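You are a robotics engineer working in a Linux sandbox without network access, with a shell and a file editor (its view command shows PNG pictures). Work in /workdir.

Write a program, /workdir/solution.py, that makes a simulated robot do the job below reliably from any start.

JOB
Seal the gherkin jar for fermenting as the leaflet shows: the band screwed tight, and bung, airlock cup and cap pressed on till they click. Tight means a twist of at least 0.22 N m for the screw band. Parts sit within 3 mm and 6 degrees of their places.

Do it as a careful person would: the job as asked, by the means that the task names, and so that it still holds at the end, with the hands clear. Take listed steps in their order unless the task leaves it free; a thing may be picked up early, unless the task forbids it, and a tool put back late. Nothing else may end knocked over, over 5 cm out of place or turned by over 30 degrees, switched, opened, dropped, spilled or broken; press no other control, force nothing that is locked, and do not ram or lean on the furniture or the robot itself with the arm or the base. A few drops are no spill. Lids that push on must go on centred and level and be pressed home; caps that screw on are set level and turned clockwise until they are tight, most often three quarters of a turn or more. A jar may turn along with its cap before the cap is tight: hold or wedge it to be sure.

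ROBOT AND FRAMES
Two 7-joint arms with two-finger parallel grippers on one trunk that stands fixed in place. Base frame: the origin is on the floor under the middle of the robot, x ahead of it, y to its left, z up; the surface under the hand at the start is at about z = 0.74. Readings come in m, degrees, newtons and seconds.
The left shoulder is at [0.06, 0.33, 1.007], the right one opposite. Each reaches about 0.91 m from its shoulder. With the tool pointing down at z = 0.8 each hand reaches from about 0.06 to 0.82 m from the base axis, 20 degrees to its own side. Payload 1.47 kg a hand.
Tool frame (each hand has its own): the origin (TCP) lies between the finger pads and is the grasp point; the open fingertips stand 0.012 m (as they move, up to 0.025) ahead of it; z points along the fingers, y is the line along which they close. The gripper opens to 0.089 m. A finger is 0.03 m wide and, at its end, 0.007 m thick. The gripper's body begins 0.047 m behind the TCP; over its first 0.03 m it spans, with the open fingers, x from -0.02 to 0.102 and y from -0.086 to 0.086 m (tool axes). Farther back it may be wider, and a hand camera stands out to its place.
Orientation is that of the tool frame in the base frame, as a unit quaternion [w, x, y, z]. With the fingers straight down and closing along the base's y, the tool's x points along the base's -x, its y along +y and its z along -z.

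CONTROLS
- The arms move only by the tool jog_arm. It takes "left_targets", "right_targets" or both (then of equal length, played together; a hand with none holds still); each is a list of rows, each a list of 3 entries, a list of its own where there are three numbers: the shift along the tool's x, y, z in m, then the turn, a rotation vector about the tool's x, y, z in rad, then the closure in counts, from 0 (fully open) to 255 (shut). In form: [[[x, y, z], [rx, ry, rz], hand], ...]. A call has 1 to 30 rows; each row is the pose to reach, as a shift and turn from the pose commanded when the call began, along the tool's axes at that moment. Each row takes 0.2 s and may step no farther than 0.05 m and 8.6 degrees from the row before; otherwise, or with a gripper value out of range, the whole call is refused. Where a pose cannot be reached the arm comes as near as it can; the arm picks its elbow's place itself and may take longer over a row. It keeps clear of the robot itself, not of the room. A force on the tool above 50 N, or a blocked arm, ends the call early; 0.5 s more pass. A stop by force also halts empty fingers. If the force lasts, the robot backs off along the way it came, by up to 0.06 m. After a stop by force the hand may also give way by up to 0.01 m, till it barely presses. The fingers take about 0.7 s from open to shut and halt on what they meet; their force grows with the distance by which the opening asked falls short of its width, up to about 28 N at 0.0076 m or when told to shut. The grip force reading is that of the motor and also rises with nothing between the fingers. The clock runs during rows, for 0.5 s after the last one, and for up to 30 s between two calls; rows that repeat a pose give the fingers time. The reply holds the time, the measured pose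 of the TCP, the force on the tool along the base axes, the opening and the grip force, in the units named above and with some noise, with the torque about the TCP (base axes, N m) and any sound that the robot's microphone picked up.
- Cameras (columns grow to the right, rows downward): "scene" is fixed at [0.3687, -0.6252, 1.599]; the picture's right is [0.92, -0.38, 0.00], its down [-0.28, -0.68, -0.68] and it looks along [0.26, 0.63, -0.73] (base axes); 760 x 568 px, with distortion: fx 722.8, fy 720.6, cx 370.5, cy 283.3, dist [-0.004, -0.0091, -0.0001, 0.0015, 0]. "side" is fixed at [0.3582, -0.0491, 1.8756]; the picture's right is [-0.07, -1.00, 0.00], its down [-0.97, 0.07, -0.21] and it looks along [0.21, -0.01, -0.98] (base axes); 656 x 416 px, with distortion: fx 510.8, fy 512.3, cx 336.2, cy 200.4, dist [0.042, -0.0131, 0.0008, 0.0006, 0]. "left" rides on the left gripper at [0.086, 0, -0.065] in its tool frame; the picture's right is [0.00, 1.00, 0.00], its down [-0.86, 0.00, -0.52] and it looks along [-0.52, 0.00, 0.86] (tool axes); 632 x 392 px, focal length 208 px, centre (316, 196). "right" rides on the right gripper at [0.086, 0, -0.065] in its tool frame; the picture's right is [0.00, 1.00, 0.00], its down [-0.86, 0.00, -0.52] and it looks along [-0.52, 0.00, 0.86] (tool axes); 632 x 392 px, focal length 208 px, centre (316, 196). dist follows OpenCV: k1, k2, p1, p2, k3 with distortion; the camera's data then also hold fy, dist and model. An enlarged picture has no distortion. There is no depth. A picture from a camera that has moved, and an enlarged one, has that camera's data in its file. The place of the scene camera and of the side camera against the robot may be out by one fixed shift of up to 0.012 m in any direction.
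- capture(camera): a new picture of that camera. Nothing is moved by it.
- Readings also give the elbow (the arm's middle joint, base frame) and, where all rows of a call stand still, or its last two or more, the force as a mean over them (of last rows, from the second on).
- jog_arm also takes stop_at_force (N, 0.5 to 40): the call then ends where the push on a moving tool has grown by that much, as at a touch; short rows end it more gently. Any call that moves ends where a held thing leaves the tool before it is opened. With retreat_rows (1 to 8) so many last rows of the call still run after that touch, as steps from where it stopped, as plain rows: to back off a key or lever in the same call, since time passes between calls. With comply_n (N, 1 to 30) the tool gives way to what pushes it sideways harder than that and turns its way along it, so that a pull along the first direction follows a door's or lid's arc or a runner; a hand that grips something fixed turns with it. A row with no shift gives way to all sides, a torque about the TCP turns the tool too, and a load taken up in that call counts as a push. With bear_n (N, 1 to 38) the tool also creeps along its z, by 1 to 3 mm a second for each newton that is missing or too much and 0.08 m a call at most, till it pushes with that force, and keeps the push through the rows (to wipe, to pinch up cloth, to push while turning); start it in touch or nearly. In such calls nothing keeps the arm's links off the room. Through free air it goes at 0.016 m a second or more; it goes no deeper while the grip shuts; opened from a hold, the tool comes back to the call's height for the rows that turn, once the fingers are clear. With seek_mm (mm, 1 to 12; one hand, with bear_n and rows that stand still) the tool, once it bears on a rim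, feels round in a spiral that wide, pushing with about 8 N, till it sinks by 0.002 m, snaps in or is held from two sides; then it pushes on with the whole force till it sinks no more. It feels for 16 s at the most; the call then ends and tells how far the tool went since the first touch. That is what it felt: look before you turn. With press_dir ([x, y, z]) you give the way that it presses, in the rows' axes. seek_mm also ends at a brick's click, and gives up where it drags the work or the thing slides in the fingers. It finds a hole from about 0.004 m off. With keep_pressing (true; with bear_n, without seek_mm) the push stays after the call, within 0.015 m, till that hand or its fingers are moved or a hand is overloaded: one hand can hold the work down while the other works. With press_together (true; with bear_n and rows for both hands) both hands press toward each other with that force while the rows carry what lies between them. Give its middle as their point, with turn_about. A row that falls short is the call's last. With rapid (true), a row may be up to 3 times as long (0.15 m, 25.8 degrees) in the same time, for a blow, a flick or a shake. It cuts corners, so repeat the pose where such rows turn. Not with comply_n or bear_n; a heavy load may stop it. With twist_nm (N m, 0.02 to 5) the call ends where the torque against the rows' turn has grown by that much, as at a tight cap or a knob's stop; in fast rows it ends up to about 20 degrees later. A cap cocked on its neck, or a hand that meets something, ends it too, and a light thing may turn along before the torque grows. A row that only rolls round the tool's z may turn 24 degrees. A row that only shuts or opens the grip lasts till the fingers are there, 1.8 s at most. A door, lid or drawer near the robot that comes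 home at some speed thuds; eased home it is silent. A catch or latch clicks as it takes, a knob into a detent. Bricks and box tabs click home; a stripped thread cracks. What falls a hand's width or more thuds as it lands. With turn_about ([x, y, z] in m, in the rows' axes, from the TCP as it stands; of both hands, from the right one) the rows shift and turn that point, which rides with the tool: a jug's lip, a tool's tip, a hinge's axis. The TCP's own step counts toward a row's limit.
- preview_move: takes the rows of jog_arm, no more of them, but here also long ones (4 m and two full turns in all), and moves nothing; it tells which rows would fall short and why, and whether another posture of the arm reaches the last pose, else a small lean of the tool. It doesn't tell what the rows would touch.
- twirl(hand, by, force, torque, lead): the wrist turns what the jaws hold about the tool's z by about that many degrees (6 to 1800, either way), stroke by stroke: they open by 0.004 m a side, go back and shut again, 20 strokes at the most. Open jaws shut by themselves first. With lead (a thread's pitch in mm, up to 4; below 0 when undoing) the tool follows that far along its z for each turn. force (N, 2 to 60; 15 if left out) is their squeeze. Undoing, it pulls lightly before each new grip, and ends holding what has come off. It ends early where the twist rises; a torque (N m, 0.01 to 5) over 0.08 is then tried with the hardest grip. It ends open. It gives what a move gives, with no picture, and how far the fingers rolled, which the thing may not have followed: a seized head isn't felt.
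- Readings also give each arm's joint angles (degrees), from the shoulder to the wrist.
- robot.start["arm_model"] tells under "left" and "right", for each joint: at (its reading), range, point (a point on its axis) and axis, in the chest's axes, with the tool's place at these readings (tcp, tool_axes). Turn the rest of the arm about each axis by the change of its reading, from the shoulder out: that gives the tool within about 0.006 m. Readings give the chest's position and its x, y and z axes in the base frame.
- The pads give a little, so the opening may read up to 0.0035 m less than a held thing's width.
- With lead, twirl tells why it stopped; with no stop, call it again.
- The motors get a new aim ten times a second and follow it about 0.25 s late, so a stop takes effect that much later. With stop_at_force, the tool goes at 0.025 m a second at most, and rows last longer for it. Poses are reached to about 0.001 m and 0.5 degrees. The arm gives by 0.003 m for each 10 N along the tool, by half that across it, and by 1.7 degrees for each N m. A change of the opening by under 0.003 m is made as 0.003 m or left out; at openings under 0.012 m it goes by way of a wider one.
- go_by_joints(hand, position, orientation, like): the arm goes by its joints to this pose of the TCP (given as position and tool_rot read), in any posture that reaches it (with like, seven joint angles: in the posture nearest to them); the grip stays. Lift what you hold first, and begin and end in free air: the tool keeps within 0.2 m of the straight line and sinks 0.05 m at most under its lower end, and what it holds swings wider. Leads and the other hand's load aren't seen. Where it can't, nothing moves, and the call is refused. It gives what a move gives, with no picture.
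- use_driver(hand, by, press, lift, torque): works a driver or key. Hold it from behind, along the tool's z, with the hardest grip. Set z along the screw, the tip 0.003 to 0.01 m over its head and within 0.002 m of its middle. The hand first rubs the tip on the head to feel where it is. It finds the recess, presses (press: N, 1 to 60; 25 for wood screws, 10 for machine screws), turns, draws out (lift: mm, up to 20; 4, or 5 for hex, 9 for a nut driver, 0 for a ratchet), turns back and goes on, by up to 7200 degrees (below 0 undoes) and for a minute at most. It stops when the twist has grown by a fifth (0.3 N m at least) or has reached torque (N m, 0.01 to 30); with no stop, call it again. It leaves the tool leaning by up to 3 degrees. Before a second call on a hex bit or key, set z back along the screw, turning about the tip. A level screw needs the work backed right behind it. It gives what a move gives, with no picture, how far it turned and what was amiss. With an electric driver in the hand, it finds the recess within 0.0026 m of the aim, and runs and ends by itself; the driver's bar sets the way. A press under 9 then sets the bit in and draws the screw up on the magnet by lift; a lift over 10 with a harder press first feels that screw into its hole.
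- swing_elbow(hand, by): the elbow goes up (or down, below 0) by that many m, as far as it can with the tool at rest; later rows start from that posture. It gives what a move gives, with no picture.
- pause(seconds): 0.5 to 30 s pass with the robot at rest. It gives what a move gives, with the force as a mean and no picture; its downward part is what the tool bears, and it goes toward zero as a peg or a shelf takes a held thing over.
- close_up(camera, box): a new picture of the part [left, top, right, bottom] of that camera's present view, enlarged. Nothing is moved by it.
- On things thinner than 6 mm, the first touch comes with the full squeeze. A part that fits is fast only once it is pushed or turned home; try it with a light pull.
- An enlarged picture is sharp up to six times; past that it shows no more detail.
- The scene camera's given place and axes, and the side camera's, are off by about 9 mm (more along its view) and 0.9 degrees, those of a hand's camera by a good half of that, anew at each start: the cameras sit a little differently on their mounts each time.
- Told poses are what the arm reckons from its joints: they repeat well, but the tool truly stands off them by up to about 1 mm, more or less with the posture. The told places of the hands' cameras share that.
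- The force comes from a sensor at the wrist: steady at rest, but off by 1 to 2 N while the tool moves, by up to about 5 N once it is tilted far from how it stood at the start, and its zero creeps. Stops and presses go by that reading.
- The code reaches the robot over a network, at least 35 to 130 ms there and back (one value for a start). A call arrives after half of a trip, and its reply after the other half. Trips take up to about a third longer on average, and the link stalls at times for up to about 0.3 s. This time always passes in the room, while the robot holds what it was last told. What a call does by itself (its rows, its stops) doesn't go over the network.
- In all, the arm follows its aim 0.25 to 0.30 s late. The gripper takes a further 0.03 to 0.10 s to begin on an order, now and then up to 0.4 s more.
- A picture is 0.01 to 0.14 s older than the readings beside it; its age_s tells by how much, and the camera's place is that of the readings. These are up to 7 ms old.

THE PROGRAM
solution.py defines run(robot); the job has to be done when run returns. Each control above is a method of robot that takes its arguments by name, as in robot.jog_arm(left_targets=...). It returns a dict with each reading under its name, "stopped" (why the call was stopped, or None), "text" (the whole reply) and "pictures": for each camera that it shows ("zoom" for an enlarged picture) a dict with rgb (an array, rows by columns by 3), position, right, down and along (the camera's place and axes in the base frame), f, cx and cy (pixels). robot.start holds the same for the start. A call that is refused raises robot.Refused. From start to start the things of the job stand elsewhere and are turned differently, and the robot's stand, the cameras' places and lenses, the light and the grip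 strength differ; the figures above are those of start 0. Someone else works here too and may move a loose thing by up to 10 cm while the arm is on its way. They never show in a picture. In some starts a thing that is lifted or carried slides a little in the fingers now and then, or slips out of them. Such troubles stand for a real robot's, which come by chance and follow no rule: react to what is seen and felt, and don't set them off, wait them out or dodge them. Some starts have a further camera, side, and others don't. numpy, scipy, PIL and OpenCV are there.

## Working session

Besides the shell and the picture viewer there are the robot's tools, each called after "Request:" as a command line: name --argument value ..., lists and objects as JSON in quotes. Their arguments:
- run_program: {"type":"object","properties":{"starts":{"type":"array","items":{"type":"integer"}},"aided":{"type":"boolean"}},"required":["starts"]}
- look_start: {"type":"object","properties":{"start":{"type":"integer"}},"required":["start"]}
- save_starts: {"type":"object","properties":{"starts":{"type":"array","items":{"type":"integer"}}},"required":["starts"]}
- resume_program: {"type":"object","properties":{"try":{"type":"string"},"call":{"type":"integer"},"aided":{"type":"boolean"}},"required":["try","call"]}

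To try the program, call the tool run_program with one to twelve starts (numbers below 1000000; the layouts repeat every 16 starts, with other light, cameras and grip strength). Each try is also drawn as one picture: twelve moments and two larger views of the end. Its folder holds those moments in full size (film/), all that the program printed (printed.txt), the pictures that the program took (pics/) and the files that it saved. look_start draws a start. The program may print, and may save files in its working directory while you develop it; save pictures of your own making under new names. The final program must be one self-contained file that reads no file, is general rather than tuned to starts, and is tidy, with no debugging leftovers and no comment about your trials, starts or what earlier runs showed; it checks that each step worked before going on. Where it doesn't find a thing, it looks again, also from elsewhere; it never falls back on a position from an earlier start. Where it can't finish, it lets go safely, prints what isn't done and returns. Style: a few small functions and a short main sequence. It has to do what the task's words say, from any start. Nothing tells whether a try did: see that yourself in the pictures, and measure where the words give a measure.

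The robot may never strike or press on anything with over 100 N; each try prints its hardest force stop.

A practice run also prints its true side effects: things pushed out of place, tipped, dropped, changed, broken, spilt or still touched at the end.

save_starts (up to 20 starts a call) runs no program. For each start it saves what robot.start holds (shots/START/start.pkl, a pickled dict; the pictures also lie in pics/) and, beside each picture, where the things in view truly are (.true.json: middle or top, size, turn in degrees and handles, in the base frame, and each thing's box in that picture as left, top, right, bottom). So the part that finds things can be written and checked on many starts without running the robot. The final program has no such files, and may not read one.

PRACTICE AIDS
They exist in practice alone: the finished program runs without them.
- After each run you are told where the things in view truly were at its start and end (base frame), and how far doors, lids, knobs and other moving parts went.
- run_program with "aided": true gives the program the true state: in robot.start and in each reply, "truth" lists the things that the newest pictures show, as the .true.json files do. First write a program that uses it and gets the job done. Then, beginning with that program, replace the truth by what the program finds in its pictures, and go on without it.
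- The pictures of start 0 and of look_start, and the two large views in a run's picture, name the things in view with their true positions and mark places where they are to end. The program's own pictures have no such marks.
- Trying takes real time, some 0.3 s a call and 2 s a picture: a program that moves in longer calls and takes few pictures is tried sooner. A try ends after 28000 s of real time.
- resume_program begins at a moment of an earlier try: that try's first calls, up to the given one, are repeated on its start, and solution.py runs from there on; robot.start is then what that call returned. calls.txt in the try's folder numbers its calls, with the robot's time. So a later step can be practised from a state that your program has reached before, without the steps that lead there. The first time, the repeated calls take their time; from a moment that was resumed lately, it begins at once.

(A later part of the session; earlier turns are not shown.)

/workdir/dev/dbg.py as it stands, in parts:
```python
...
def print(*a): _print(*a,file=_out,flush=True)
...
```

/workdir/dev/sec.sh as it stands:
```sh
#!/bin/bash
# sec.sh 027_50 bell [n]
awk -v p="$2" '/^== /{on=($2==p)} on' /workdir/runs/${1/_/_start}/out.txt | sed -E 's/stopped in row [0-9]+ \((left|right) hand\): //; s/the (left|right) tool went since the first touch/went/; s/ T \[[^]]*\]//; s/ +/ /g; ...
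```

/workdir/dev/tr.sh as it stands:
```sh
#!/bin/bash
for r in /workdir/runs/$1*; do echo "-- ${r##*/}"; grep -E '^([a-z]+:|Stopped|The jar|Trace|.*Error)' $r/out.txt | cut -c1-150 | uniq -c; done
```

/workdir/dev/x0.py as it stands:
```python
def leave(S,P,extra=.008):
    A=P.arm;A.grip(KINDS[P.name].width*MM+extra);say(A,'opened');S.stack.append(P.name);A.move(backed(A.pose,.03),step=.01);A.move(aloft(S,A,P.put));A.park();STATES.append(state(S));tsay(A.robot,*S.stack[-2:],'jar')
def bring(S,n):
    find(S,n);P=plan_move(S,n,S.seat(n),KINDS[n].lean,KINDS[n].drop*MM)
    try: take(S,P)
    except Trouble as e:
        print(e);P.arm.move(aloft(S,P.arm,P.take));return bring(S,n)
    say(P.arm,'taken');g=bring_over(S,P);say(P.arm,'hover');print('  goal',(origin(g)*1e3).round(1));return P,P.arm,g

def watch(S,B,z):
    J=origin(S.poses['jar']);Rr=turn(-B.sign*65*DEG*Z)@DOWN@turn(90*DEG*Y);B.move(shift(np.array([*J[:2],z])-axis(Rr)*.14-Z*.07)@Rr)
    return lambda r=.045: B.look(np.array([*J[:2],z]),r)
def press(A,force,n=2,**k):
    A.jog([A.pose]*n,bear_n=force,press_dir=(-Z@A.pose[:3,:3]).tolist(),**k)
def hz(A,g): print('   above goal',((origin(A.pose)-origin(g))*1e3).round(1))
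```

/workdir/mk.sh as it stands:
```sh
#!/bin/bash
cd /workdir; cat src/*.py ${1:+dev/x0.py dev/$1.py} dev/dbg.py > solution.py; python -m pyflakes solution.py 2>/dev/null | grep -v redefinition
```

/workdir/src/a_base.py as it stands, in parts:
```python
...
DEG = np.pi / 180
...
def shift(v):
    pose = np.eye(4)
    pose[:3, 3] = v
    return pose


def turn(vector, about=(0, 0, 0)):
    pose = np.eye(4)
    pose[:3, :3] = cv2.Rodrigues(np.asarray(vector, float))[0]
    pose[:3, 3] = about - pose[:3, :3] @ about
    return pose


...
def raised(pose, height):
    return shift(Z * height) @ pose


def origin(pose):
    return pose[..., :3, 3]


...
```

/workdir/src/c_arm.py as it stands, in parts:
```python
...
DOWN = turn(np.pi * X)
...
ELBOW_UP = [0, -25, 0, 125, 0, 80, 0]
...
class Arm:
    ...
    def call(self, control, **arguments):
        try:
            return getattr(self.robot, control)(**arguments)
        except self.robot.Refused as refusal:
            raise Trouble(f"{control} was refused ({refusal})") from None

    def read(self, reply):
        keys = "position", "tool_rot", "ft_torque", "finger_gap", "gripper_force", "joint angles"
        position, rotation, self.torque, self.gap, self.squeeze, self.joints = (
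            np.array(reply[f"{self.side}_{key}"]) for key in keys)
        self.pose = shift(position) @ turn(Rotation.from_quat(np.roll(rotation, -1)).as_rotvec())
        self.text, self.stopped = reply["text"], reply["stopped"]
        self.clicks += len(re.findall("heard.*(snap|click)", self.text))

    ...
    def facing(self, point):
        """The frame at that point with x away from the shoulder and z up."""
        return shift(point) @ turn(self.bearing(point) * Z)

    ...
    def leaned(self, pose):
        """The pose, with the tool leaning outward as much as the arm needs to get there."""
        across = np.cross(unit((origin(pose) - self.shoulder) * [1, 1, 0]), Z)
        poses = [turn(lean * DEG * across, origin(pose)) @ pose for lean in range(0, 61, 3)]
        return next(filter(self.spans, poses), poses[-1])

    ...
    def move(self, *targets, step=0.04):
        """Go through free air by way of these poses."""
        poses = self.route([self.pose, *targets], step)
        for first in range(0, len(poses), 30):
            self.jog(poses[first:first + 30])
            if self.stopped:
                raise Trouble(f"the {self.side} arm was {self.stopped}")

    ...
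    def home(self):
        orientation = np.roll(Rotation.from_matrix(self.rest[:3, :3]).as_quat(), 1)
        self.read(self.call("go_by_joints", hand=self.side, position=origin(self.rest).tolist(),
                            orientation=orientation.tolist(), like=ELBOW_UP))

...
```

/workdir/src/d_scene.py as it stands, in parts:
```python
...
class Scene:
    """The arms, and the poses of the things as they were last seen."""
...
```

Request:
run_program --starts '[96,99,100,102,104,105,106,107,108,109,110,111]' --aided true

```text
start 96: the program ran to its end; ended at 1036 s after 687 calls; force stops 0; side effects: none; picture: runs/036_start96/film.png
truly, at the start (base frame, m): gherkin jar middle [0.656, 0.032, 0.829], turned 86.0 degrees; pickle weight middle [0.6, 0.207, 0.765], turned -15.0 degrees; rubber jar seal middle [0.527, 0.163, 0.759], turned -168.0 degrees; holed jar lid middle [0.712, 0.223, 0.764], turned 60.0 degrees; airlock bell middle [0.718, -0.155, 0.777], turned 64.0 degrees; screw band middle [0.69, 0.408, 0.763], turned -91.0 degrees; rubber bung middle [0.556, -0.061, 0.764], turned 5.0 degrees; airlock cup middle [0.745, 0.097, 0.771], turned 161.0 degrees; airlock cap middle [0.507, 0.088, 0.756], turned -167.0 degrees
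truly, at the end (base frame, m): gherkin jar middle [0.598, 0.052, 0.829], turned 84.0 degrees; pickle weight middle [0.599, 0.052, 0.889], turned -37.0 degrees; holed jar lid middle [0.599, 0.052, 0.911], turned 41.0 degrees; airlock bell middle [0.596, 0.054, 0.969], turned 92.0 degrees; screw band middle [0.598, 0.052, 0.903], turned 44.0 degrees; rubber bung middle [0.599, 0.052, 0.921], turned 47.0 degrees; airlock cup middle [0.599, 0.052, 0.956], turned 152.0 degrees; airlock cap middle [0.598, 0.052, 0.993], turned 140.0 degrees

start 99: the program ran to its end; ended at 1031 s after 777 calls; force stops 0; side effects: none; picture: runs/036_start99/film.png
truly, at the start (base frame, m): gherkin jar middle [0.766, 0.051, 0.824], turned -5.0 degrees; pickle weight middle [0.447, 0.006, 0.751], turned 169.0 degrees; rubber jar seal middle [0.446, 0.219, 0.745], turned 177.0 degrees; holed jar lid middle [0.591, 0.056, 0.764], turned 130.0 degrees; airlock bell middle [0.617, -0.329, 0.763], turned -37.0 degrees; screw band middle [0.676, 0.271, 0.763], turned -128.0 degrees; rubber bung middle [0.509, -0.005, 0.764], turned 161.0 degrees; airlock cup middle [0.622, -0.209, 0.771], turned 158.0 degrees; airlock cap middle [0.561, -0.217, 0.761], turned 163.0 degrees; pickling board middle [0.61, 0.0, 0.755], turned -90.0 degrees
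truly, at the end (base frame, m): gherkin jar middle [0.589, -0.068, 0.829], turned -29.0 degrees; pickle weight middle [0.589, -0.068, 0.889], turned 158.0 degrees; rubber jar seal middle [0.589, -0.068, 0.902], turned 142.0 degrees; holed jar lid middle [0.59, -0.068, 0.911], turned 107.0 degrees; airlock bell middle [0.588, -0.067, 0.969], turned -9.0 degrees; screw band middle [0.589, -0.068, 0.903], turned 19.0 degrees; rubber bung middle [0.59, -0.068, 0.921], turned 80.0 degrees; airlock cup middle [0.59, -0.068, 0.956], turned -167.0 degrees; airlock cap middle [0.59, -0.068, 0.993], turned -175.0 degrees

start 100: the program ran to its end; ended at 969 s after 683 calls; force stops 0; side effects: none; picture: runs/036_start100/film.png
truly, at the start (base frame, m): gherkin jar middle [0.639, 0.049, 0.829], turned -91.0 degrees; pickle weight middle [0.453, -0.099, 0.751], turned -167.0 degrees; rubber jar seal middle [0.475, 0.235, 0.752], turned -116.0 degrees; holed jar lid middle [0.739, 0.199, 0.764], turned 28.0 degrees; airlock bell middle [0.728, -0.213, 0.777], turned -139.0 degrees; screw band middle [0.732, 0.303, 0.763], turned 38.0 degrees; rubber bung middle [0.492, 0.091, 0.764], turned 132.0 degrees; airlock cup middle [0.732, 0.026, 0.771], turned -42.0 degrees; airlock cap middle [0.57, -0.11, 0.761], turned -114.0 degrees; pickling board middle [0.62, 0.071, 0.755], turned -91.0 degrees
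truly, at the end (base frame, m): gherkin jar middle [0.567, 0.02, 0.829], turned -91.0 degrees; pickle weight middle [0.568, 0.02, 0.889], turned -147.0 degrees; rubber jar seal middle [0.567, 0.02, 0.902], turned -1.0 degrees; holed jar lid middle [0.568, 0.02, 0.911], turned 9.0 degrees; airlock bell middle [0.568, 0.021, 0.969], turned -164.0 degrees; screw band middle [0.567, 0.02, 0.903], turned -174.0 degrees; rubber bung middle [0.568, 0.02, 0.921], turned -5.0 degrees; airlock cup middle [0.568, 0.02, 0.956], turned 171.0 degrees; airlock cap middle [0.568, 0.02, 0.993], turned -42.0 degrees

start 102: the program ran to its end; ended at 992 s after 702 calls; force stops 0; side effects: none; picture: runs/036_start102/film.png
truly, at the start (base frame, m): gherkin jar middle [0.67, 0.037, 0.829], turned -107.0 degrees; pickle weight middle [0.496, 0.229, 0.751], turned -68.0 degrees; rubber jar seal middle [0.604, 0.303, 0.759], turned -147.0 degrees; holed jar lid middle [0.751, 0.137, 0.764], turned 90.0 degrees; airlock bell middle [0.75, -0.159, 0.777], turned 76.0 degrees; screw band middle [0.769, 0.378, 0.763], turned 13.0 degrees; rubber bung middle [0.502, -0.079, 0.75], turned -147.0 degrees; airlock cup middle [0.766, -0.024, 0.771], turned 106.0 degrees; airlock cap middle [0.501, 0.11, 0.747], turned -170.0 degrees
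truly, at the end (base frame, m): gherkin jar middle [0.593, 0.041, 0.829], turned -109.0 degrees; pickle weight middle [0.594, 0.04, 0.889], turned -90.0 degrees; rubber jar seal middle [0.593, 0.04, 0.902], turned -180.0 degrees; holed jar lid middle [0.593, 0.04, 0.911], turned 75.0 degrees; airlock bell middle [0.593, 0.038, 0.969], turned 97.0 degrees; screw band middle [0.593, 0.041, 0.903], turned 157.0 degrees; rubber bung middle [0.593, 0.04, 0.921], turned -147.0 degrees; airlock cup middle [0.593, 0.04, 0.956], turned -150.0 degrees; airlock cap middle [0.592, 0.04, 0.993], turned 149.0 degrees

start 104: the program ran to its end; ended at 990 s after 675 calls; force stops 0; side effects: none; picture: runs/036_start104/film.png
truly, at the start (base frame, m): gherkin jar middle [0.759, 0.273, 0.829], turned -142.0 degrees; pickle weight middle [0.52, 0.396, 0.76], turned -126.0 degrees; rubber jar seal middle [0.522, 0.024, 0.755], turned -170.0 degrees; holed jar lid middle [0.773, 0.151, 0.764], turned -67.0 degrees; airlock bell middle [0.698, -0.169, 0.777], turned 22.0 degrees; screw band middle [0.709, 0.409, 0.76], turned 164.0 degrees; rubber bung middle [0.63, 0.0, 0.764], turned -122.0 degrees; airlock cup middle [0.774, 0.077, 0.771], turned 40.0 degrees; airlock cap middle [0.533, -0.145, 0.761], turned 124.0 degrees; pickling board middle [0.66, 0.1, 0.755], turned -90.0 degrees
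truly, at the end (base frame, m): gherkin jar middle [0.59, 0.132, 0.829], turned -163.0 degrees; pickle weight middle [0.59, 0.131, 0.889], turned -169.0 degrees; rubber jar seal middle [0.59, 0.132, 0.902], turned -27.0 degrees; holed jar lid middle [0.591, 0.131, 0.911], turned -77.0 degrees; airlock bell middle [0.59, 0.132, 0.969], turned 58.0 degrees; screw band middle [0.59, 0.132, 0.903], turned -101.0 degrees; rubber bung middle [0.591, 0.131, 0.921], turned -172.0 degrees; airlock cup middle [0.591, 0.131, 0.956], turned 169.0 degrees; airlock cap middle [0.591, 0.131, 0.993], turned 153.0 degrees

start 105: the program ran to its end; ended at 1370 s after 939 calls; force stops 0; side effects: none; picture: runs/036_start105/film.png
truly, at the start (base frame, m): gherkin jar middle [0.682, -0.017, 0.829], turned 167.0 degrees; pickle weight middle [0.513, 0.271, 0.759], turned -65.0 degrees; rubber jar seal middle [0.492, 0.171, 0.745], turned -108.0 degrees; holed jar lid middle [0.801, -0.032, 0.757], turned -117.0 degrees; airlock bell middle [0.736, -0.304, 0.777], turned -107.0 degrees; screw band middle [0.794, 0.212, 0.76], turned 16.0 degrees; rubber bung middle [0.534, -0.372, 0.75], turned -29.0 degrees; airlock cup middle [0.669, 0.154, 0.771], turned -38.0 degrees; airlock cap middle [0.499, -0.254, 0.747], turned -28.0 degrees
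truly, at the end (base frame, m): gherkin jar middle [0.611, -0.013, 0.829], turned 165.0 degrees; pickle weight middle [0.611, -0.013, 0.889], turned -101.0 degrees; rubber jar seal middle [0.611, -0.013, 0.902], turned -135.0 degrees; holed jar lid middle [0.611, -0.012, 0.911], turned -152.0 degrees; airlock bell middle [0.61, -0.012, 0.969], turned -72.0 degrees; screw band middle [0.611, -0.013, 0.903], turned 147.0 degrees; rubber bung middle [0.611, -0.012, 0.921], turned -16.0 degrees; airlock cup middle [0.611, -0.012, 0.956], turned 129.0 degrees; airlock cap middle [0.611, -0.012, 0.993], turned -8.0 degrees

start 106: the program ran to its end; ended at 992 s after 693 calls; force stops 0; side effects: none; picture: runs/036_start106/film.png
truly, at the start (base frame, m): gherkin jar middle [0.689, -0.211, 0.829], turned -178.0 degrees; pickle weight middle [0.668, 0.129, 0.765], turned -122.0 degrees; rubber jar seal middle [0.564, 0.038, 0.754], turned -20.0 degrees; holed jar lid middle [0.754, 0.171, 0.764], turned 125.0 degrees; airlock bell middle [0.78, -0.317, 0.777], turned 47.0 degrees; screw band middle [0.791, 0.277, 0.759], turned -57.0 degrees; rubber bung middle [0.598, -0.116, 0.764], turned 178.0 degrees; airlock cup middle [0.859, 0.081, 0.759], turned 101.0 degrees; airlock cap middle [0.594, -0.25, 0.761], turned 151.0 degrees
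truly, at the end (base frame, m): gherkin jar middle [0.634, 0.206, 0.829], turned -148.0 degrees; pickle weight middle [0.634, 0.206, 0.889], turned -62.0 degrees; holed jar lid middle [0.633, 0.205, 0.911], turned 44.0 degrees; airlock bell middle [0.78, -0.317, 0.777], turned 47.0 degrees; screw band middle [0.634, 0.206, 0.909], turned -129.0 degrees; rubber bung middle [0.598, -0.116, 0.764], turned 178.0 degrees; airlock cup middle [0.859, 0.081, 0.759], turned 101.0 degrees; airlock cap middle [0.594, -0.25, 0.761], turned 151.0 degrees

start 107: the program ran to its end; ended at 1487 s after 994 calls; force stops 0; side effects: none; picture: runs/036_start107/film.png
truly, at the start (base frame, m): gherkin jar middle [0.643, 0.025, 0.829], turned -92.0 degrees; pickle weight middle [0.557, -0.132, 0.765], turned -177.0 degrees; rubber jar seal middle [0.585, 0.28, 0.759], turned 73.0 degrees; holed jar lid middle [0.701, 0.12, 0.764], turned 168.0 degrees; airlock bell middle [0.756, -0.319, 0.751], turned 176.0 degrees; screw band middle [0.761, 0.327, 0.762], turned -162.0 degrees; rubber bung middle [0.554, -0.003, 0.764], turned -123.0 degrees; airlock cup middle [0.74, 0.024, 0.771], turned 152.0 degrees; airlock cap middle [0.613, -0.21, 0.761], turned 178.0 degrees; pickling board middle [0.658, 0.025, 0.755], turned -92.0 degrees
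truly, at the end (base frame, m): gherkin jar middle [0.589, 0.049, 0.829], turned -94.0 degrees; holed jar lid middle [0.589, 0.049, 0.911], turned 165.0 degrees; airlock bell middle [0.811, -0.313, 0.751], turned 177.0 degrees; screw band middle [0.589, 0.049, 0.903], turned -64.0 degrees; rubber bung middle [0.589, 0.049, 0.921], turned -75.0 degrees; airlock cup middle [0.589, 0.049, 0.956], turned -149.0 degrees; airlock cap middle [0.613, -0.21, 0.761], turned 178.0 degrees

start 108: the program ran to its end; ended at 1150 s after 793 calls; force stops 1, the hardest at 50 N; side effects: none; picture: runs/036_start108/film.png
truly, at the start (base frame, m): gherkin jar middle [0.693, -0.132, 0.829], turned -173.0 degrees; pickle weight middle [0.532, -0.258, 0.751], turned -40.0 degrees; rubber jar seal middle [0.579, -0.151, 0.759], turned 76.0 degrees; holed jar lid middle [0.691, 0.111, 0.764], turned -129.0 degrees; airlock bell middle [0.772, -0.446, 0.751], turned -2.0 degrees; screw band middle [0.807, 0.149, 0.763], turned 58.0 degrees; rubber bung middle [0.548, 0.0, 0.75], turned -91.0 degrees; airlock cup middle [0.738, -0.282, 0.771], turned 86.0 degrees; airlock cap middle [0.638, -0.308, 0.761], turned 86.0 degrees; pickling board middle [0.688, -0.113, 0.755], turned -91.0 degrees
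truly, at the end (base frame, m): gherkin jar middle [0.637, -0.066, 0.829], turned -171.0 degrees; pickle weight middle [0.638, -0.067, 0.889], turned -26.0 degrees; holed jar lid middle [0.638, -0.066, 0.911], turned -137.0 degrees; airlock bell middle [0.635, -0.066, 0.969], turned 105.0 degrees; screw band middle [0.637, -0.066, 0.903], turned -147.0 degrees; rubber bung middle [0.638, -0.066, 0.921], turned -177.0 degrees; airlock cup middle [0.637, -0.066, 0.956], turned -83.0 degrees; airlock cap middle [0.637, -0.066, 0.993], turned 126.0 degrees

start 109: the program ran to its end; ended at 1079 s after 727 calls; force stops 0; side effects: none; picture: runs/036_start109/film.png
truly, at the start (base frame, m): gherkin jar middle [0.625, 0.053, 0.829], turned 93.0 degrees; pickle weight middle [0.441, 0.197, 0.751], turned -146.0 degrees; rubber jar seal middle [0.524, 0.051, 0.759], turned -147.0 degrees; holed jar lid middle [0.619, -0.061, 0.764], turned -149.0 degrees; airlock bell middle [0.686, -0.207, 0.777], turned -30.0 degrees; screw band middle [0.675, 0.305, 0.763], turned -68.0 degrees; rubber bung middle [0.448, -0.129, 0.75], turned 64.0 degrees; airlock cup middle [0.734, 0.016, 0.771], turned 153.0 degrees; airlock cap middle [0.546, -0.199, 0.761], turned -54.0 degrees
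truly, at the end (base frame, m): gherkin jar middle [0.596, 0.116, 0.829], turned 103.0 degrees; pickle weight middle [0.596, 0.116, 0.889], turned -156.0 degrees; rubber jar seal middle [0.596, 0.116, 0.902], turned 163.0 degrees; holed jar lid middle [0.597, 0.116, 0.911], turned -139.0 degrees; airlock bell middle [0.596, 0.117, 0.969], turned -2.0 degrees; screw band middle [0.596, 0.116, 0.903], turned 87.0 degrees; rubber bung middle [0.597, 0.116, 0.921], turned 87.0 degrees; airlock cup middle [0.597, 0.116, 0.956], turned 142.0 degrees; airlock cap middle [0.597, 0.116, 0.993], turned -30.0 degrees

start 110: the program ran to its end; ended at 1170 s after 792 calls; force stops 0; side effects: none; picture: runs/036_start110/film.png
truly, at the start (base frame, m): gherkin jar middle [0.661, -0.003, 0.829], turned -13.0 degrees; pickle weight middle [0.55, 0.036, 0.765], turned -136.0 degrees; rubber jar seal middle [0.593, 0.259, 0.759], turned -22.0 degrees; holed jar lid middle [0.64, 0.16, 0.764], turned -1.0 degrees; airlock bell middle [0.699, -0.292, 0.777], turned 27.0 degrees; screw band middle [0.755, 0.238, 0.763], turned 30.0 degrees; rubber bung middle [0.599, -0.138, 0.764], turned 123.0 degrees; airlock cup middle [0.752, -0.146, 0.771], turned -66.0 degrees; airlock cap middle [0.515, -0.255, 0.761], turned 148.0 degrees; pickling board middle [0.638, -0.031, 0.755], turned -93.0 degrees
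truly, at the end (base frame, m): gherkin jar middle [0.615, -0.029, 0.829], turned -13.0 degrees; pickle weight middle [0.616, -0.029, 0.889], turned 63.0 degrees; holed jar lid middle [0.615, -0.028, 0.911], turned -9.0 degrees; airlock bell middle [0.616, -0.027, 0.969], turned 56.0 degrees; screw band middle [0.615, -0.029, 0.903], turned -175.0 degrees; rubber bung middle [0.615, -0.028, 0.921], turned -66.0 degrees; airlock cup middle [0.615, -0.028, 0.956], turned -125.0 degrees; airlock cap middle [0.615, -0.028, 0.993], turned 166.0 degrees

start 111: the program ran to its end; ended at 1028 s after 737 calls; force stops 0; side effects: none; picture: runs/036_start111/film.png
truly, at the start (base frame, m): gherkin jar middle [0.704, 0.048, 0.829], turned 161.0 degrees; pickle weight middle [0.507, 0.257, 0.765], turned -73.0 degrees; rubber jar seal middle [0.537, 0.001, 0.759], turned -162.0 degrees; holed jar lid middle [0.7, 0.204, 0.764], turned 140.0 degrees; airlock bell middle [0.598, -0.238, 0.777], turned 27.0 degrees; screw band middle [0.679, 0.304, 0.763], turned -111.0 degrees; rubber bung middle [0.443, 0.018, 0.75], turned -39.0 degrees; airlock cup middle [0.586, -0.17, 0.771], turned -142.0 degrees; airlock cap middle [0.452, -0.049, 0.747], turned 31.0 degrees
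truly, at the end (base frame, m): gherkin jar middle [0.542, 0.112, 0.829], turned 161.0 degrees; pickle weight middle [0.542, 0.112, 0.89], turned -83.0 degrees; holed jar lid middle [0.543, 0.111, 0.911], turned 130.0 degrees; airlock bell middle [0.543, 0.111, 0.969], turned 53.0 degrees; screw band middle [0.542, 0.112, 0.903], turned 43.0 degrees; rubber bung middle [0.543, 0.111, 0.921], turned 28.0 degrees; airlock cup middle [0.542, 0.111, 0.956], turned -116.0 degrees; airlock cap middle [0.542, 0.111, 0.993], turned 31.0 degrees
```

```bash
cd /workdir; dev/tr.sh 036; dev/sec.sh 036_106 band 32; dev/sec.sh 036_107 bell 40
```

```text
-- 036_start100
      1 band: the band isn't in the fingers
      1 The jar is sealed.
-- 036_start102
      1 band: the band isn't where it should be
      1 The jar is sealed.
-- 036_start104
      1 The jar is sealed.
-- 036_start105
      1 weight: the weight doesn't go into its place
      3 lid: go_by_joints was refused (it found no way there; nothing moved)
      1 bung: the bung isn't in the fingers
      1 The jar is sealed.
-- 036_start106
      4 band: the right arm fell short
      4 band: the jar is nowhere to be seen
      1 Stopped: the band could not be fitted. Not fitted: band, bung, cup, bell, cap.
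-- 036_start107
      1 weight: the left arm was stopped in row 10 (left hand): the held thing left the tool; the commanded pose is now the measured one
      1 band: the left arm was stopped in row 7 (left hand): the held thing left the tool; the commanded pose is now the measured one
      1 bell: the bell lies otherwise than it seemed
      1 bell: the right arm was stopped in row 4 (right hand): the held thing left the tool; the commanded pose is now the measured one
      6 bell: no hand can take the bell as it lies
      1 Stopped: the bell could not be fitted. Not fitted: bell, cap.
-- 036_start108
      1 cup: the cup isn't where it should be
      1 cup: the right arm fell short
      1 The jar is sealed.
-- 036_start109
      2 cup: the left arm fell short
      1 The jar is sealed.
-- 036_start110
      1 bung: the bung isn't where it should be
      1 bung: the bung isn't in the fingers
      1 The jar is sealed.
-- 036_start111
      1 bung: the bung didn't click
      1 The jar is sealed.
-- 036_start96
      1 bung: the bung isn't in the fingers
      1 The jar is sealed.
-- 036_start99
      1 weight: the jar isn't where it should be
      1 weight: the weight isn't in the fingers
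      1 The jar is sealed.
== band state 3 t 442.6
PLAN band ((0, 30), 0.0) left pitch 10 w 60 hold [-0.4 0. 21.9] to [0.63 0.21 0.89] lean/twist [(13, 65), (10, 2)]
 #66 sight lid [633.7 205.2 910.8] d [-0.2 0.2 -0.2] tilt 0.0 da 0.0 sh 0.95
 #68 sight band [791.2 276.7 759. ] d [-0.6 -0.1 1.9] tilt 20.8 da 0.3 sh 0.96
473 grip l [789.1 278.5 771.7] F [ 0.2 0.2 -0.1] gap 0.0591 27.2 []
 #70 check_hold band [ 1.1 -0. 12.8] d [-0.1 -0. -0.2] tilt 170.2 da 0.2 sh 0.92
 #71 check_hold band [ 1.1 -0. 12.7] d [ 0. 0. -0.] tilt 170.3 da 0.1 sh 0.95
487 touch<lower_in left 9.2 l [631. 205.8 921.6] F [ 1.3 0.3 -0.4] gap 0.0591 27.5 ['touch']
 POSTURE 510 r [ 175 -92 -110 110 -17 -65 -71] 0.979 [0.57 0.14 0.89]
 TRUE [('band', [0.634, 0.206, 0.909], -129.0, 0), ('jar', [0.634, 0.206, 0.829], -148.0, 0)]
band: the right arm fell short
518 move<draw_back left -42.6 r [584.8 163.3 978.4] F [ 0.5 0. -1.9] gap 0.0888 0.1 ['stops so far: 1', 'the arm was blocked (hand on the other arm)']
 POSTURE 522 r [ 87 -44 -62 108 142 -95 -150] 1.2341 [ 0.35 -0.43 1.08]
 POSTURE 527 r [ -6 -34 -10 129 -5 85 -13] 1.2791 [ 0.35 -0.43 1.08]
 #72 sightings jar [634.3 204.1 827.5] d [ 0. -1.1 -1.5] tilt 0.1 da 0.1 sh 0.46
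 #80 sightings jar [633.4 205.3 829.2] d [-0.9 0.1 0.2] tilt 0.3 da 0.3 sh 0.44
 #88 sightings band [634.2 204.1 909. ] d [-0. -1.2 -0.2] tilt 0.3 da 0.1 sh 0.91
== band state 4 t 590.1
 POSTURE 612 r [ 175 -92 -110 110 -17 -65 -70] 0.981 [0.56 0.14 0.89]
 TRUE [('band', [0.634, 0.206, 0.909], -129.0, 0), ('jar', [0.634, 0.206, 0.829], -148.0, 0)]
band: the right arm fell short
620 move<draw_back left -41.2 r [585.9 164. 979.8] F [ 0.4 0.1 -2.1] gap 0.0888 0.0 ['stops so far: 2', 'the arm was blocked (hand on the other arm)']
 POSTURE 624 r [ 87 -44 -63 108 143 -95 -151] 1.2361 [ 0.35 -0.43 1.08]
 POSTURE 629 r [ -6 -34 -10 128 -5 85 -13] 1.279 [ 0.35 -0.43 1.08]
 #90 sightings jar [634.3 205. 828.7] d [-0.1 0.9 -0.3] tilt 0.4 da 0.4 sh 0.46
 #98 sightings jar [633.7 204.6 829.6] d [-0.6 0.5 0.6] tilt 0.2 da 0.2 sh 0.44
 #106 sightings band [634.5 204.5 908.1] d [ 0.3 0.4 -1. ] tilt 0.8 da 0.5 sh 0.89
== band state 5 t 696.8
 POSTURE 717 r [ 175 -92 -110 110 -18 -65 -70] 0.981 [0.57 0.14 0.89]
 TRUE [('band', [0.634, 0.206, 0.909], -129.0, 0), ('jar', [0.634, 0.206, 0.829], -148.0, 0)]
band: the right arm fell short
724 move<draw_back left -42.0 r [585. 162.4 979. ] F [-0.2 0.3 -2.5] gap 0.0888 0.1 ['stops so far: 3', 'the arm was blocked (hand on the other arm)']
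== bell state 8 t 918.7
PLAN bell ((0, 20), 0.026000000000000002) None
PASS bell right pitch 120 w 22 hold [14. 0. 16.2] to [ 0.44 -0.05 0.86] lean/twist [(31, -93), (41, -119)]
 left pitch 0 w 22 hold [ 0. -0. 53.2] to [0.59 0.1 0.97] lean/twist [(90, 11), (0, 3)]
 #120 sight cup [589.8 104.5 956.1] d [ 0.1 -0. 0.1] tilt 0.7 da 0.7 sh 0.65
 #122 sight bell [ 756.6 -319.4 751.5] d [-0.1 0.2 -0.1] tilt 90.2 da 1.2 sh 0.74
 flipped bell 60 62 0.97
 TRUE [('bell', [0.756, -0.319, 0.751], 176.0, 90), ('jar', [0.588, 0.106, 0.829], -83.0, 0)]
bell: the bell lies otherwise than it seemed
 #124 sightings jar [590.1 104.5 829.8] d [ 0.3 -0.5 0.8] tilt 0.3 da 0.3 sh 0.62
 #126 sightings bell [ 756.7 -320.1 751.1] d [ 0.1 0.1 -0.3] tilt 90.1 da 0.3 sh 0.81
== bell state 9 t 975.6
PLAN bell ((0, 20), 0.026000000000000002) None
PASS bell right pitch 100 w 22 hold [13.5 0. 16.9] to [ 0.44 -0.05 0.86] lean/twist [(10, 84), (41, -124)]
 left pitch 0 w 22 hold [ 0. -0. 54.7] to [0.59 0.1 0.97] lean/twist [(90, 11), (0, 3)]
 #128 sight cup [590. 104.3 956. ] d [ 0.3 -0.3 -0. ] tilt 0.5 da 0.5 sh 0.69
 #130 sight bell [ 756.4 -319.3 752.1] d [-0.2 0.8 0.9] tilt 89.8 da 0.4 sh 0.98
1019 grip r [ 757.5 -306.4 770.9] F [ 0.8 -1.1 0.7] gap 0.0211 21.4 []
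 #132 check_hold bell [-9.5 -0. 21.2] d [-0.4 -0. 0.3] tilt 79.8 da 0.2 sh 0.98
1023 move<carry left -58.9 r [ 729.3 -285.3 820.6] F [ 0.6 -1.2 0.2] gap 0.0131 0.1 ['the held thing left the tool']
 TRUE [('bell', [0.811, -0.313, 0.751], 177.0, 90), ('jar', [0.588, 0.106, 0.829], -83.0, 0)]
bell: the right arm was the held thing left the tool; the commanded pose is now the measured one
 #133 sightings jar [590.1 104.3 830.2] d [ 0.3 -0.3 1.2] tilt 0.3 da 0.3 sh 0.61
 #135 sightings bell [ 754.4 -313. 747.3] d [-2. 6.3 -4.8] tilt 82.2 da 7.8 sh 0.09
 #143 inspect bell [ 811.3 -313.4 752.4] d [-0. -0. 0.] tilt 89.3 da 0.0 sh 0.78
== bell state 10 t 1080.4
PLAN bell ((0, 20), 0.026000000000000002) None
PASS bell None
PLAN bell ((0, -70, 70),) None
PLAN bell ((90, 20, 160),) None
PLAN jar ((80, 90),) left pitch 80 w 57 hold [-140. -0. 41.2] to [0.59 0.05 0.75] lean/twist [(80, 3), (80, -2)]
 #145 sight jar [588.4 106.1 830.1] d [-1.4 1.5 1.1] tilt 0.0 da 0.0 sh 0.61
1106 grip l [572.7 111.8 900.5] F [-5. 5. 0.2] gap 0.0584 28.1 []
 #147 sight jar [589.3 50.1 829.9] d [ 1.9 -0.4 0.9] tilt 0.1 da 0.1 sh 0.61
 #149 sightings bell [ 811.4 -313.6 751.9] d [ 0.1 -0.2 -0.5] tilt 89.5 da 0.3 sh 0.75
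 flipped bell 53 64 0.82
PLAN bell ((0, 20), 0.026000000000000002) None
PASS bell None
PLAN bell ((0, -70, 70),) None
PLAN bell ((90, 20, 160),) None
```

```bash
cd /workdir; dev/sec.sh 036_105 weight 26|tail -22; dev/sec.sh 036_105 lid 24; dev/sec.sh 036_108 cup 40 | grep -vE 'TRUE|sightings|check_hold' ; dev/sec.sh 036_109 cup 40| grep -vE 'TRUE|sightings|check_hold'; dev/sec.sh 036_111 bung 30| grep -vE 'sightings|check_hold'
```

```text
 #36 sight jar [610.7 -13.4 829.6] d [ 0.9 -0.8 0.6] tilt 0.1 da 0.1 sh 0.77
PLAN weight ((0, 10), 0.0) left pitch 0 w 14 hold [ 0. -0. 42.3] to [ 0.61 -0.01 0.88] lean/twist [(34, -4), (0, 2)]
 #38 sight jar [612.6 -15.4 831.1] d [ 2. -1.9 2.1] tilt 0.0 da 0.0 sh 0.64
 #40 sight weight [511.4 269.5 758.4] d [-6. -2.2 -2.8] tilt 33.1 da 0.9 sh 0.91
204 grip l [494.8 269.7 784. ] F [-1.2 0.3 1.6] gap 0.0137 16.9 []
 #42 check_hold weight [-1.6 0. 31.3] d [-1.6 0. 0.5] tilt 179.8 da 0.2 sh 0.97
 #43 check_hold weight [-1.5 -0.1 31.2] d [ 0.2 -0.1 -0.1] tilt 179.7 da 0.1 sh 0.94
228 touch<lower_in left 12.9 l [613.9 -16.2 930.6] F [0.2 0.3 0.4] gap 0.0137 17.0 ['touch']
 #44 sight jar [612.1 -15. 830.5] d [-0.5 0.4 1.5] tilt 0.0 da 0.0 sh 0.62
 #46 check_hold weight [-1.5 -0.1 31.2] d [-0. 0. 0.] tilt 179.7 da 0.0 sh 0.97
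244 touch<lower_in left 12.5 l [613.3 -16.4 930.2] F [-0.6 0.5 0.1] gap 0.0137 17.4 ['touch']
 #47 sight jar [612.2 -15.1 830.1] d [ 0.1 -0.1 1.1] tilt 0.0 da 0.0 sh 0.58
 #49 check_hold weight [-1.5 -0.1 31.3] d [-0. -0. 0.] tilt 179.7 da 0.0 sh 0.96
260 touch<lower_in left 11.9 l [613.9 -15.4 929.6] F [ 0.1 0.5 -0.2] gap 0.0137 17.6 ['touch']
 #50 sight jar [612.2 -15.1 830.2] d [-0. 0. 1.2] tilt 0.0 da 0.0 sh 0.60
 TRUE [('weight', [0.611, -0.014, 0.955], -80.0, 1), ('jar', [0.611, -0.013, 0.829], 166.0, 0)]
weight: the weight doesn't go into its place
 #52 check_hold weight [-1.6 0. 31.3] d [-0. 0.1 0. ] tilt 179.8 da 0.1 sh 0.97
281 touch<set_down left 28.1 l [451.5 -1.4 784.3] F [0.1 0.2 0.2] gap 0.0137 17.0 ['touch']
 #53 sightings jar [610.5 -14. 832.1] d [-1.6 1.1 3.1] tilt 0.5 da 0.5 sh 0.69
 #55 sightings weight [450.4 1.2 753.1] d [0.1 1.6 0. ] tilt 0.7 da 0.6 sh 0.73
== weight state 1 t 300.4
== lid state 3 t 456.4
PLAN lid ((0, 30), 0.0) None
PLAN lid ((0, -70, 70),) left pitch 60 w 24 hold [-24.6 -0. 30.3] to [0.45 0.05 0.74] lean/twist [(31, 11), (60, -4)]
 #73 sight lid [803. -33.6 760.8] d [ 2. -2.2 1. ] tilt 30.5 da 1.5 sh 0.80
476 grip l [805.1 -28.5 790.7] F [ 0.3 -0.7 1.3] gap 0.0236 21.6 []
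 #75 check_hold lid [-17.8 -0.1 26.9] d [-1.8 -0.1 1.6] tilt 119.6 da 0.4 sh 0.96
 #76 check_hold lid [-17.8 -0.1 27. ] d [-0. -0. 0.1] tilt 119.5 da 0.0 sh 0.95
491 touch<set_down left 7.5 l [438.4 59.6 782.3] F [ 0.3 -0.3 1.9] gap 0.0236 22.4 ['touch']
 POSTURE 497 l [ -75 56 138 135 118 -63 -133] 1.203 [0.4 0.19 1.06]
 #77 sightings lid [450.9 52.9 752.6] d [ 1. 3. -1.1] tilt 1.0 da 1.6 sh 0.74
 TRUE [('lid', [0.449, 0.049, 0.75], -141.0, 0), ('jar', [0.611, -0.013, 0.829], 166.0, 0)]
lid: go_by_joints was refused (it found no way there; nothing moved)
 #79 sightings jar [610.9 -12.2 830.9] d [-0.7 0.1 1.9] tilt 0.1 da 0.1 sh 0.73
 POSTURE 524 l [ -84 28 161 132 134 -50 -116] 1.29 [0.3 0.05 1.06]
 #81 sightings lid [449.9 53.8 752.6] d [-1.1 0.8 0. ] tilt 1.4 da 0.4 sh 0.68
== lid state 4 t 523.8
 POSTURE 528 l [ -92 44 117 107 142 -95 -151] 1.236 [0.35 0.43 1.08]
 TRUE [('lid', [0.449, 0.049, 0.75], -141.0, 0), ('jar', [0.611, -0.013, 0.829], 166.0, 0)]
lid: go_by_joints was refused (it found no way there; nothing moved)
 #83 sightings jar [609.3 -12.9 831.1] d [-1.5 -0.6 2.1] tilt 1.3 da 1.3 sh 0.67
 POSTURE 545 l [ -84 28 161 132 133 -51 -115] 1.2899 [0.3 0.05 1.06]
 #85 sightings lid [450. 53.9 753.2] d [0.1 0.1 0.6] tilt 1.2 da 0.2 sh 0.64
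== lid state 5 t 545.4
 POSTURE 550 l [ -92 43 117 107 142 -95 -151] 1.238 [0.35 0.43 1.08]
== cup state 5 t 731.8
PLAN cup ((0, 100), 0.0) right pitch 60 w 34 hold [-58.3 -0. 50.6] to [ 0.64 -0.07 0.92] lean/twist [(30, -100), (60, -5)]
 #100 sight bung [637.5 -66.3 920.5] d [-1. -0.1 -0.5] tilt 0.0 da 0.0 sh 0.86
 #102 sight cup [ 745.2 -276. 779. ] d [5.8 5.7 9.1] tilt 86.0 da 5.3 sh 0.14
cup: the cup isn't where it should be
 #114 inspect cup [ 774. -224.1 771.6] d [ 0.6 -0.3 0.5] tilt 90.0 da 1.5 sh 0.67
== cup state 6 t 807.8
PLAN cup ((0, 100), 0.0) right pitch 90 w 34 hold [-43.5 -0. 20.1] to [ 0.64 -0.07 0.92] lean/twist [(10, -130), (90, -5)]
 POSTURE 816 r [ 156 -50 -113 132 9 -75 -48] 1.1801 [ 0.62 -0.07 1.03]
 #116 sight bung [637.7 -66.4 921.1] d [ 0.2 -0.2 0.1] tilt 0.0 da 0.0 sh 0.75
 POSTURE 828 r [ 87 -43 -63 107 143 -94 -151] 1.238 [ 0.35 -0.43 1.08]
 POSTURE 832 r [ -5 -34 -10 128 -6 85 -13] 1.2788 [ 0.35 -0.43 1.08]
 #118 sight cup [ 773. -224.8 771.2] d [-1. -0.7 -0.4] tilt 89.8 da 0.3 sh 0.72
853 grip r [ 768.4 -224.7 791.3] F [ 0. 0.1 -0.4] gap 0.0331 27.4 ['stops so far: 1, the hardest at 50 N']
871 touch<lower_in left 4.4 r [619.2 -73.1 963. ] F [0.7 0.6 0.5] gap 0.0331 27.5 ['stops so far: 1, the hardest at 50 N', 'touch']
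 POSTURE 878 r [ 175 -45 -114 51 -43 98 17] 1.2 [ 0.64 -0.07 1.1 ]
886 touch<press_home left 6.5 r [ 638.2 -66.4 1023.9] F [0. 0. 0.7] gap 0.0184 0.3 ['stops so far: 1, the hardest at 50 N', 'touch']
889 press<press_home left -2.1 r [ 636.3 -68.5 1021.8] F [ 2. -4.2 38.1] gap 0.0158 11.2 ['heard: snap', 'stops so far: 1, the hardest at 50 N']
cup: the right arm fell short
 POSTURE 900 r [ 80 -76 -42 122 -48 119 40] 1.114 [ 0.35 -0.43 1.08]
== cup state 7 t 915.9
928 touch<press_home left 4.7 r [ 638. -65.8 1022.1] F [-0.2 0.2 0. ] gap 0.0184 0.0 ['stops so far: 1, the hardest at 50 N', 'touch']
931 press<press_home left -0.4 r [ 636.3 -66.6 1021.7] F [-1.5 -2.1 39.2] gap 0.0173 4.8 ['stops so far: 1, the hardest at 50 N']
933 press<press_home left 0.6 r [ 637.8 -66.5 1022.3] F [ 0. 0.6 -0.1] gap 0.0184 0.1 ['stops so far: 1, the hardest at 50 N', 'the held thing left the tool']
 #126 sight cup [638. -66.1 956.1] d [ 0.3 -0.3 0.1] tilt 0.3 da 0.3 sh 0.80
== cup state 5 t 658.8
PLAN cup ((0, 100), 0.0) None
PLAN cup ((90, 20, 160),) left pitch 90 w 34 hold [43.5 0. 20.1] to [ 0.5 -0.03 0.77] lean/twist [(20, 33), (0, -100)]
 #80 sight cup [733.9 19.6 771.3] d [-0.2 3.7 -0.8] tilt 89.3 da 0.8 sh 0.86
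687 grip l [731.1 26.3 790.2] F [ 0.2 0.2 -0.7] gap 0.0336 27.5 []
702 touch<set_down left 4.4 l [531.1 0.3 791.6] F [-0.1 0. 0.4] gap 0.0336 27.4 ['touch']
PLAN cup ((0, 100), 0.0) left pitch 90 w 34 hold [-65.5 -0. 20.1] to [0.6 0.12 0.92] lean/twist [(20, 77), (90, 2)]
 #86 sight bung [597. 116.1 920.7] d [-0.2 0.4 -0.3] tilt 0.0 da 0.0 sh 0.96
 #88 sight cup [535.4 -5.3 771.3] d [-0.1 -0.8 0.3] tilt 89.5 da 0.1 sh 0.73
760 grip l [558.1 6.5 791. ] F [-0.2 0.4 0.1] gap 0.0336 27.6 []
 POSTURE 767 l [ 44 -5 -21 144 -175 50 175] 1.3028 [0.58 0.12 1.02]
cup: the left arm fell short
 POSTURE 778 l [ -5 -34 -10 128 -6 85 -13] 1.2791 [0.35 0.43 1.08]
793 touch<set_down left 49.0 l [554.9 -3.5 792.2] F [-0.5 0.5 0.6] gap 0.0336 27.7 ['touch']
== cup state 6 t 814.1
PLAN cup ((0, 100), 0.0) left pitch 70 w 34 hold [-53.3 -0. 37.9] to [0.6 0.12 0.92] lean/twist [(22, 36), (70, 2)]
 #97 sight bung [596.9 116.2 920.9] d [ 0.6 -0. -0.1] tilt 0.0 da 0.0 sh 0.96
 #99 sight cup [530.1 2.8 771.5] d [ 0.2 0.6 -0.3] tilt 89.6 da 0.3 sh 0.71
852 grip l [552.4 -0.3 788.5] F [0. 0.2 0. ] gap 0.034 27.4 []
866 touch<lower_in left 4.0 l [580.8 122.4 979.5] F [ 1.1 2.2 -0.9] gap 0.034 27.4 ['touch']
 POSTURE 872 l [-147 -54 103 25 -113 -95 166] 1.1679 [0.59 0.12 1.1 ]
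cup: the left arm fell short
 POSTURE 879 l [-112 -24 68 104 -157 -86 133] 1.2818 [0.35 0.43 1.08]
 POSTURE 884 l [ -4 -34 -10 128 -6 85 -12] 1.278 [0.35 0.43 1.08]
== cup state 7 t 894.3
905 touch<press_home left 6.2 l [ 595.8 115.4 1023.6] F [-0.2 0.8 0.4] gap 0.0188 0.0 ['touch']
== bung state 4 t 560.2
PLAN bung ((0, 30), 0.0) left pitch 0 w 23 hold [ 0. -0. 37.1] to [0.54 0.11 0.91] lean/twist [(1, -19), (0, 4)]
 #72 sight lid [542.7 111. 910.9] d [ 0. -0.1 -0.1] tilt 0.0 da 0.0 sh 0.82
 #74 sight bung [443.1 17.5 750.2] d [ 0.1 0.8 -1.1] tilt 0.7 da 0.0 sh 0.97
587 grip l [443.7 17.2 778. ] F [0. 0.6 0.5] gap 0.0192 6.6 []
598 touch<lower_in left 12.6 l [543. 110.9 957.6] F [0. 0.1 0.1] gap 0.0225 15.0 ['touch']
600 press<lower_in left -1.9 l [543.6 110.4 955.7] F [ 1. -0.1 8.9] gap 0.0225 15.3 []
613 touch<press_home left 14.5 l [543.3 111.2 965.7] F [0.2 0.3 0.8] gap 0.0096 0.4 ['touch']
616 press<press_home left -1.1 l [545.4 109.4 964.6] F [ 2.3 -0.8 19.1] gap 0.006 7.4 []
617 press<press_home left 1.6 l [543.8 110.1 966.2] F [-0.4 0.4 0.8] gap 0.0081 0.0 ['the held thing left the tool']
620 press<press_home left -2.3 l [546.1 108.5 963.9] F [-3.1 1. 38.6] gap 0.0096 2.5 []
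628 press<press_home left -1.8 l [546.5 107.3 963.4] F [-0.9 0.1 37.7] gap 0.0096 2.3 []
 TRUE [('bung', [0.539, 0.114, 0.927], 11.0, 42), ('jar', [0.542, 0.112, 0.829], 161.0, 0)]
bung: the bung didn't click
 flipped bung 14 25 0.48
 #88 inspect bung [513.9 266.3 753.6] d [-2. -6.4 9.5] tilt 78.3 da 6.1 sh 0.06
 #90 inspect bung [551.5 105.2 751. ] d [ 5.5 -4.7 0.2] tilt 110.9 da 12.7 sh 0.41
 flipped bung 2 2 0.41
 #92 inspect bung [595.2 -24.6 737.1] d [ 2.9 -5.8 -4.8] tilt 15.5 da 6.3 sh 0.01
 #94 inspect bung [ 651.5 -111.1 764.6] d [-0.9 -3.3 5. ] tilt 23.9 da 13.5 sh 0.49
 #96 inspect bung [538.8 113.2 927.7] d [-0. -0. -0.] tilt 42.8 da 0.1 sh 0.93
== bung state 5 t 706.2
PLAN bung ((0, 30), 0.0) left pitch 10 w 23 hold [-7. -0. 37.3] to [0.54 0.11 0.91] lean/twist [(53, -22), (10, 4)]
 #98 sight lid [542.6 111.2 910.9] d [ 0.6 -0.1 -0.1] tilt 0.0 da 0.0 sh 0.72
 #100 sight bung [538.7 113.8 928. ] d [-0.1 0.5 0.4] tilt 42.7 da 0.9 sh 0.94
 POSTURE 736 l [ 24 -7 0 140 104 17 -118] 1.304 [0.52 0.13 0.95]
```

```bash
cd /workdir; grep -m1 -B3 'hardest' runs/036_start108/out.txt | cut -c1-250; cat > dev/x8.py <<'E'

def jj(A): return ' '.join('%d'%v for v in A.joints)
def gj(A,pose,like=ELBOW_UP):
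    try:
        A.read(A.call("go_by_joints",hand=A.side,position=origin(pose).tolist(),orientation=np.roll(Rotation.from_matrix(pose[:3,:3]).as_quat(),1).tolist(),like=like));return True
    except Trouble as e: print('   refused',jj(A),like)
OUT=[-130,45,135,127,-20,90,0]
def back(A,like=ELBOW_UP):
    with suppress(Trouble): A.move(A.rest)
    if not gj(A,A.rest,like): gj(A,A.rest,OUT if like is ELBOW_UP else ELBOW_UP);gj(A,A.rest,like)
def run(robot):
    S=Scene(robot);R,L=S.arms
    for A in S.arms: A.home()
    for like in (ELBOW_UP,OUT):
      for J in ((.6,0),(.59,.13),(.635,.205),(.69,.2)):
        back(R,like);j0=jj(R)
        hand=R.facing([*J,.88])@DOWN@turn(90*DEG*Y);way=[raised(hand,.008),raised(hand@shift(-.09*Z),.008),raised(hand@shift(-.12*Z),.1)]
        try: R.move(*way[::-1]);r='ok'
        except Trouble as e: r='SHORT'
        print('hold',J,j0,'>',r,jj(R),R.reply['right_elbow'])
        try: R.move(*way[1:])
        except Trouble as e: print('  short on way out')
    back(R)
    for lean in (60,80,100):
      for az in (-50,-25,0,25,50):
        o=[]
        for T,J in (((.75,.05,60),(.6,.02)),((.53,0,-60),(.59,.13)),((.72,.15,-60),(.54,.11)),((.55,.05,60),(.62,-.05))):
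            take=L.leaned(L.facing([*T[:2],.85])@turn(T[2]*DEG*Z)@DOWN)
            try: L.move(L.leaned(raised(take,.15)),take);L.move(L.facing([*J,1.02])@turn(az*DEG*Z)@DOWN@turn(lean*DEG*Y),step=.02);r=''
            except Trouble: r='SHORT '
            o.append(r+jj(L));back(L)
        print(lean,az,' | '.join(o))
E
./mk.sh x8
```

```text
702 press<lower_in left -1.8 r [638.  -66.  957.1] F [1.4 1.  9.3] T [-0.02  0.   -0.01] gap 0.0223 18.1 []
715 touch<press_home left 11.6 r [638.8 -65.7 962.8] F [0.2 0.2 0.3] T [-0.05  0.05  0.  ] gap 0.0094 0.0 ['stopped in row 9 (right hand): touch']
717 press<press_home left -1.9 r [638.5 -66.2 960.9] F [-3.  -1.2 19.3] T [-0.11  0.18  0.01] gap 0.0094 0.1 []
721 press<press_home left -4.9 r [638.4 -66.4 956. ] F [-0.8 -0.1  1.6] T [-0.07  0.05  0.02] gap 0.0094 0.0 ['heard: snap', 'stops so far: 1, the hardest at 50 N', 'stopped in row 6 (right hand): the force on the tool passed its limit at 50 N (the r
```

Request:
run_program --starts '[106]' --aided true

```text
start 106: the program ran to its end; ended at 1070 s after 282 calls; force stops 0; side effects: none; picture: runs/037_start106/film.png
truly, at the start (base frame, m): gherkin jar middle [0.689, -0.211, 0.829], turned -178.0 degrees; pickle weight middle [0.668, 0.129, 0.765], turned -122.0 degrees; rubber jar seal middle [0.564, 0.038, 0.754], turned -20.0 degrees; holed jar lid middle [0.754, 0.171, 0.764], turned 125.0 degrees; airlock bell middle [0.78, -0.317, 0.777], turned 47.0 degrees; screw band middle [0.791, 0.277, 0.759], turned -57.0 degrees; rubber bung middle [0.598, -0.116, 0.764], turned 178.0 degrees; airlock cup middle [0.859, 0.081, 0.759], turned 101.0 degrees; airlock cap middle [0.594, -0.25, 0.761], turned 151.0 degrees
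truly, at the end (base frame, m): gherkin jar middle [0.689, -0.211, 0.829], turned -178.0 degrees; pickle weight middle [0.668, 0.129, 0.765], turned -122.0 degrees; rubber jar seal middle [0.564, 0.038, 0.754], turned -20.0 degrees; holed jar lid middle [0.754, 0.171, 0.764], turned 125.0 degrees; airlock bell middle [0.78, -0.317, 0.777], turned 47.0 degrees; screw band middle [0.791, 0.277, 0.759], turned -57.0 degrees; rubber bung middle [0.598, -0.116, 0.764], turned 178.0 degrees; airlock cup middle [0.859, 0.081, 0.759], turned 101.0 degrees; airlock cap middle [0.594, -0.25, 0.761], turned 151.0 degrees
```

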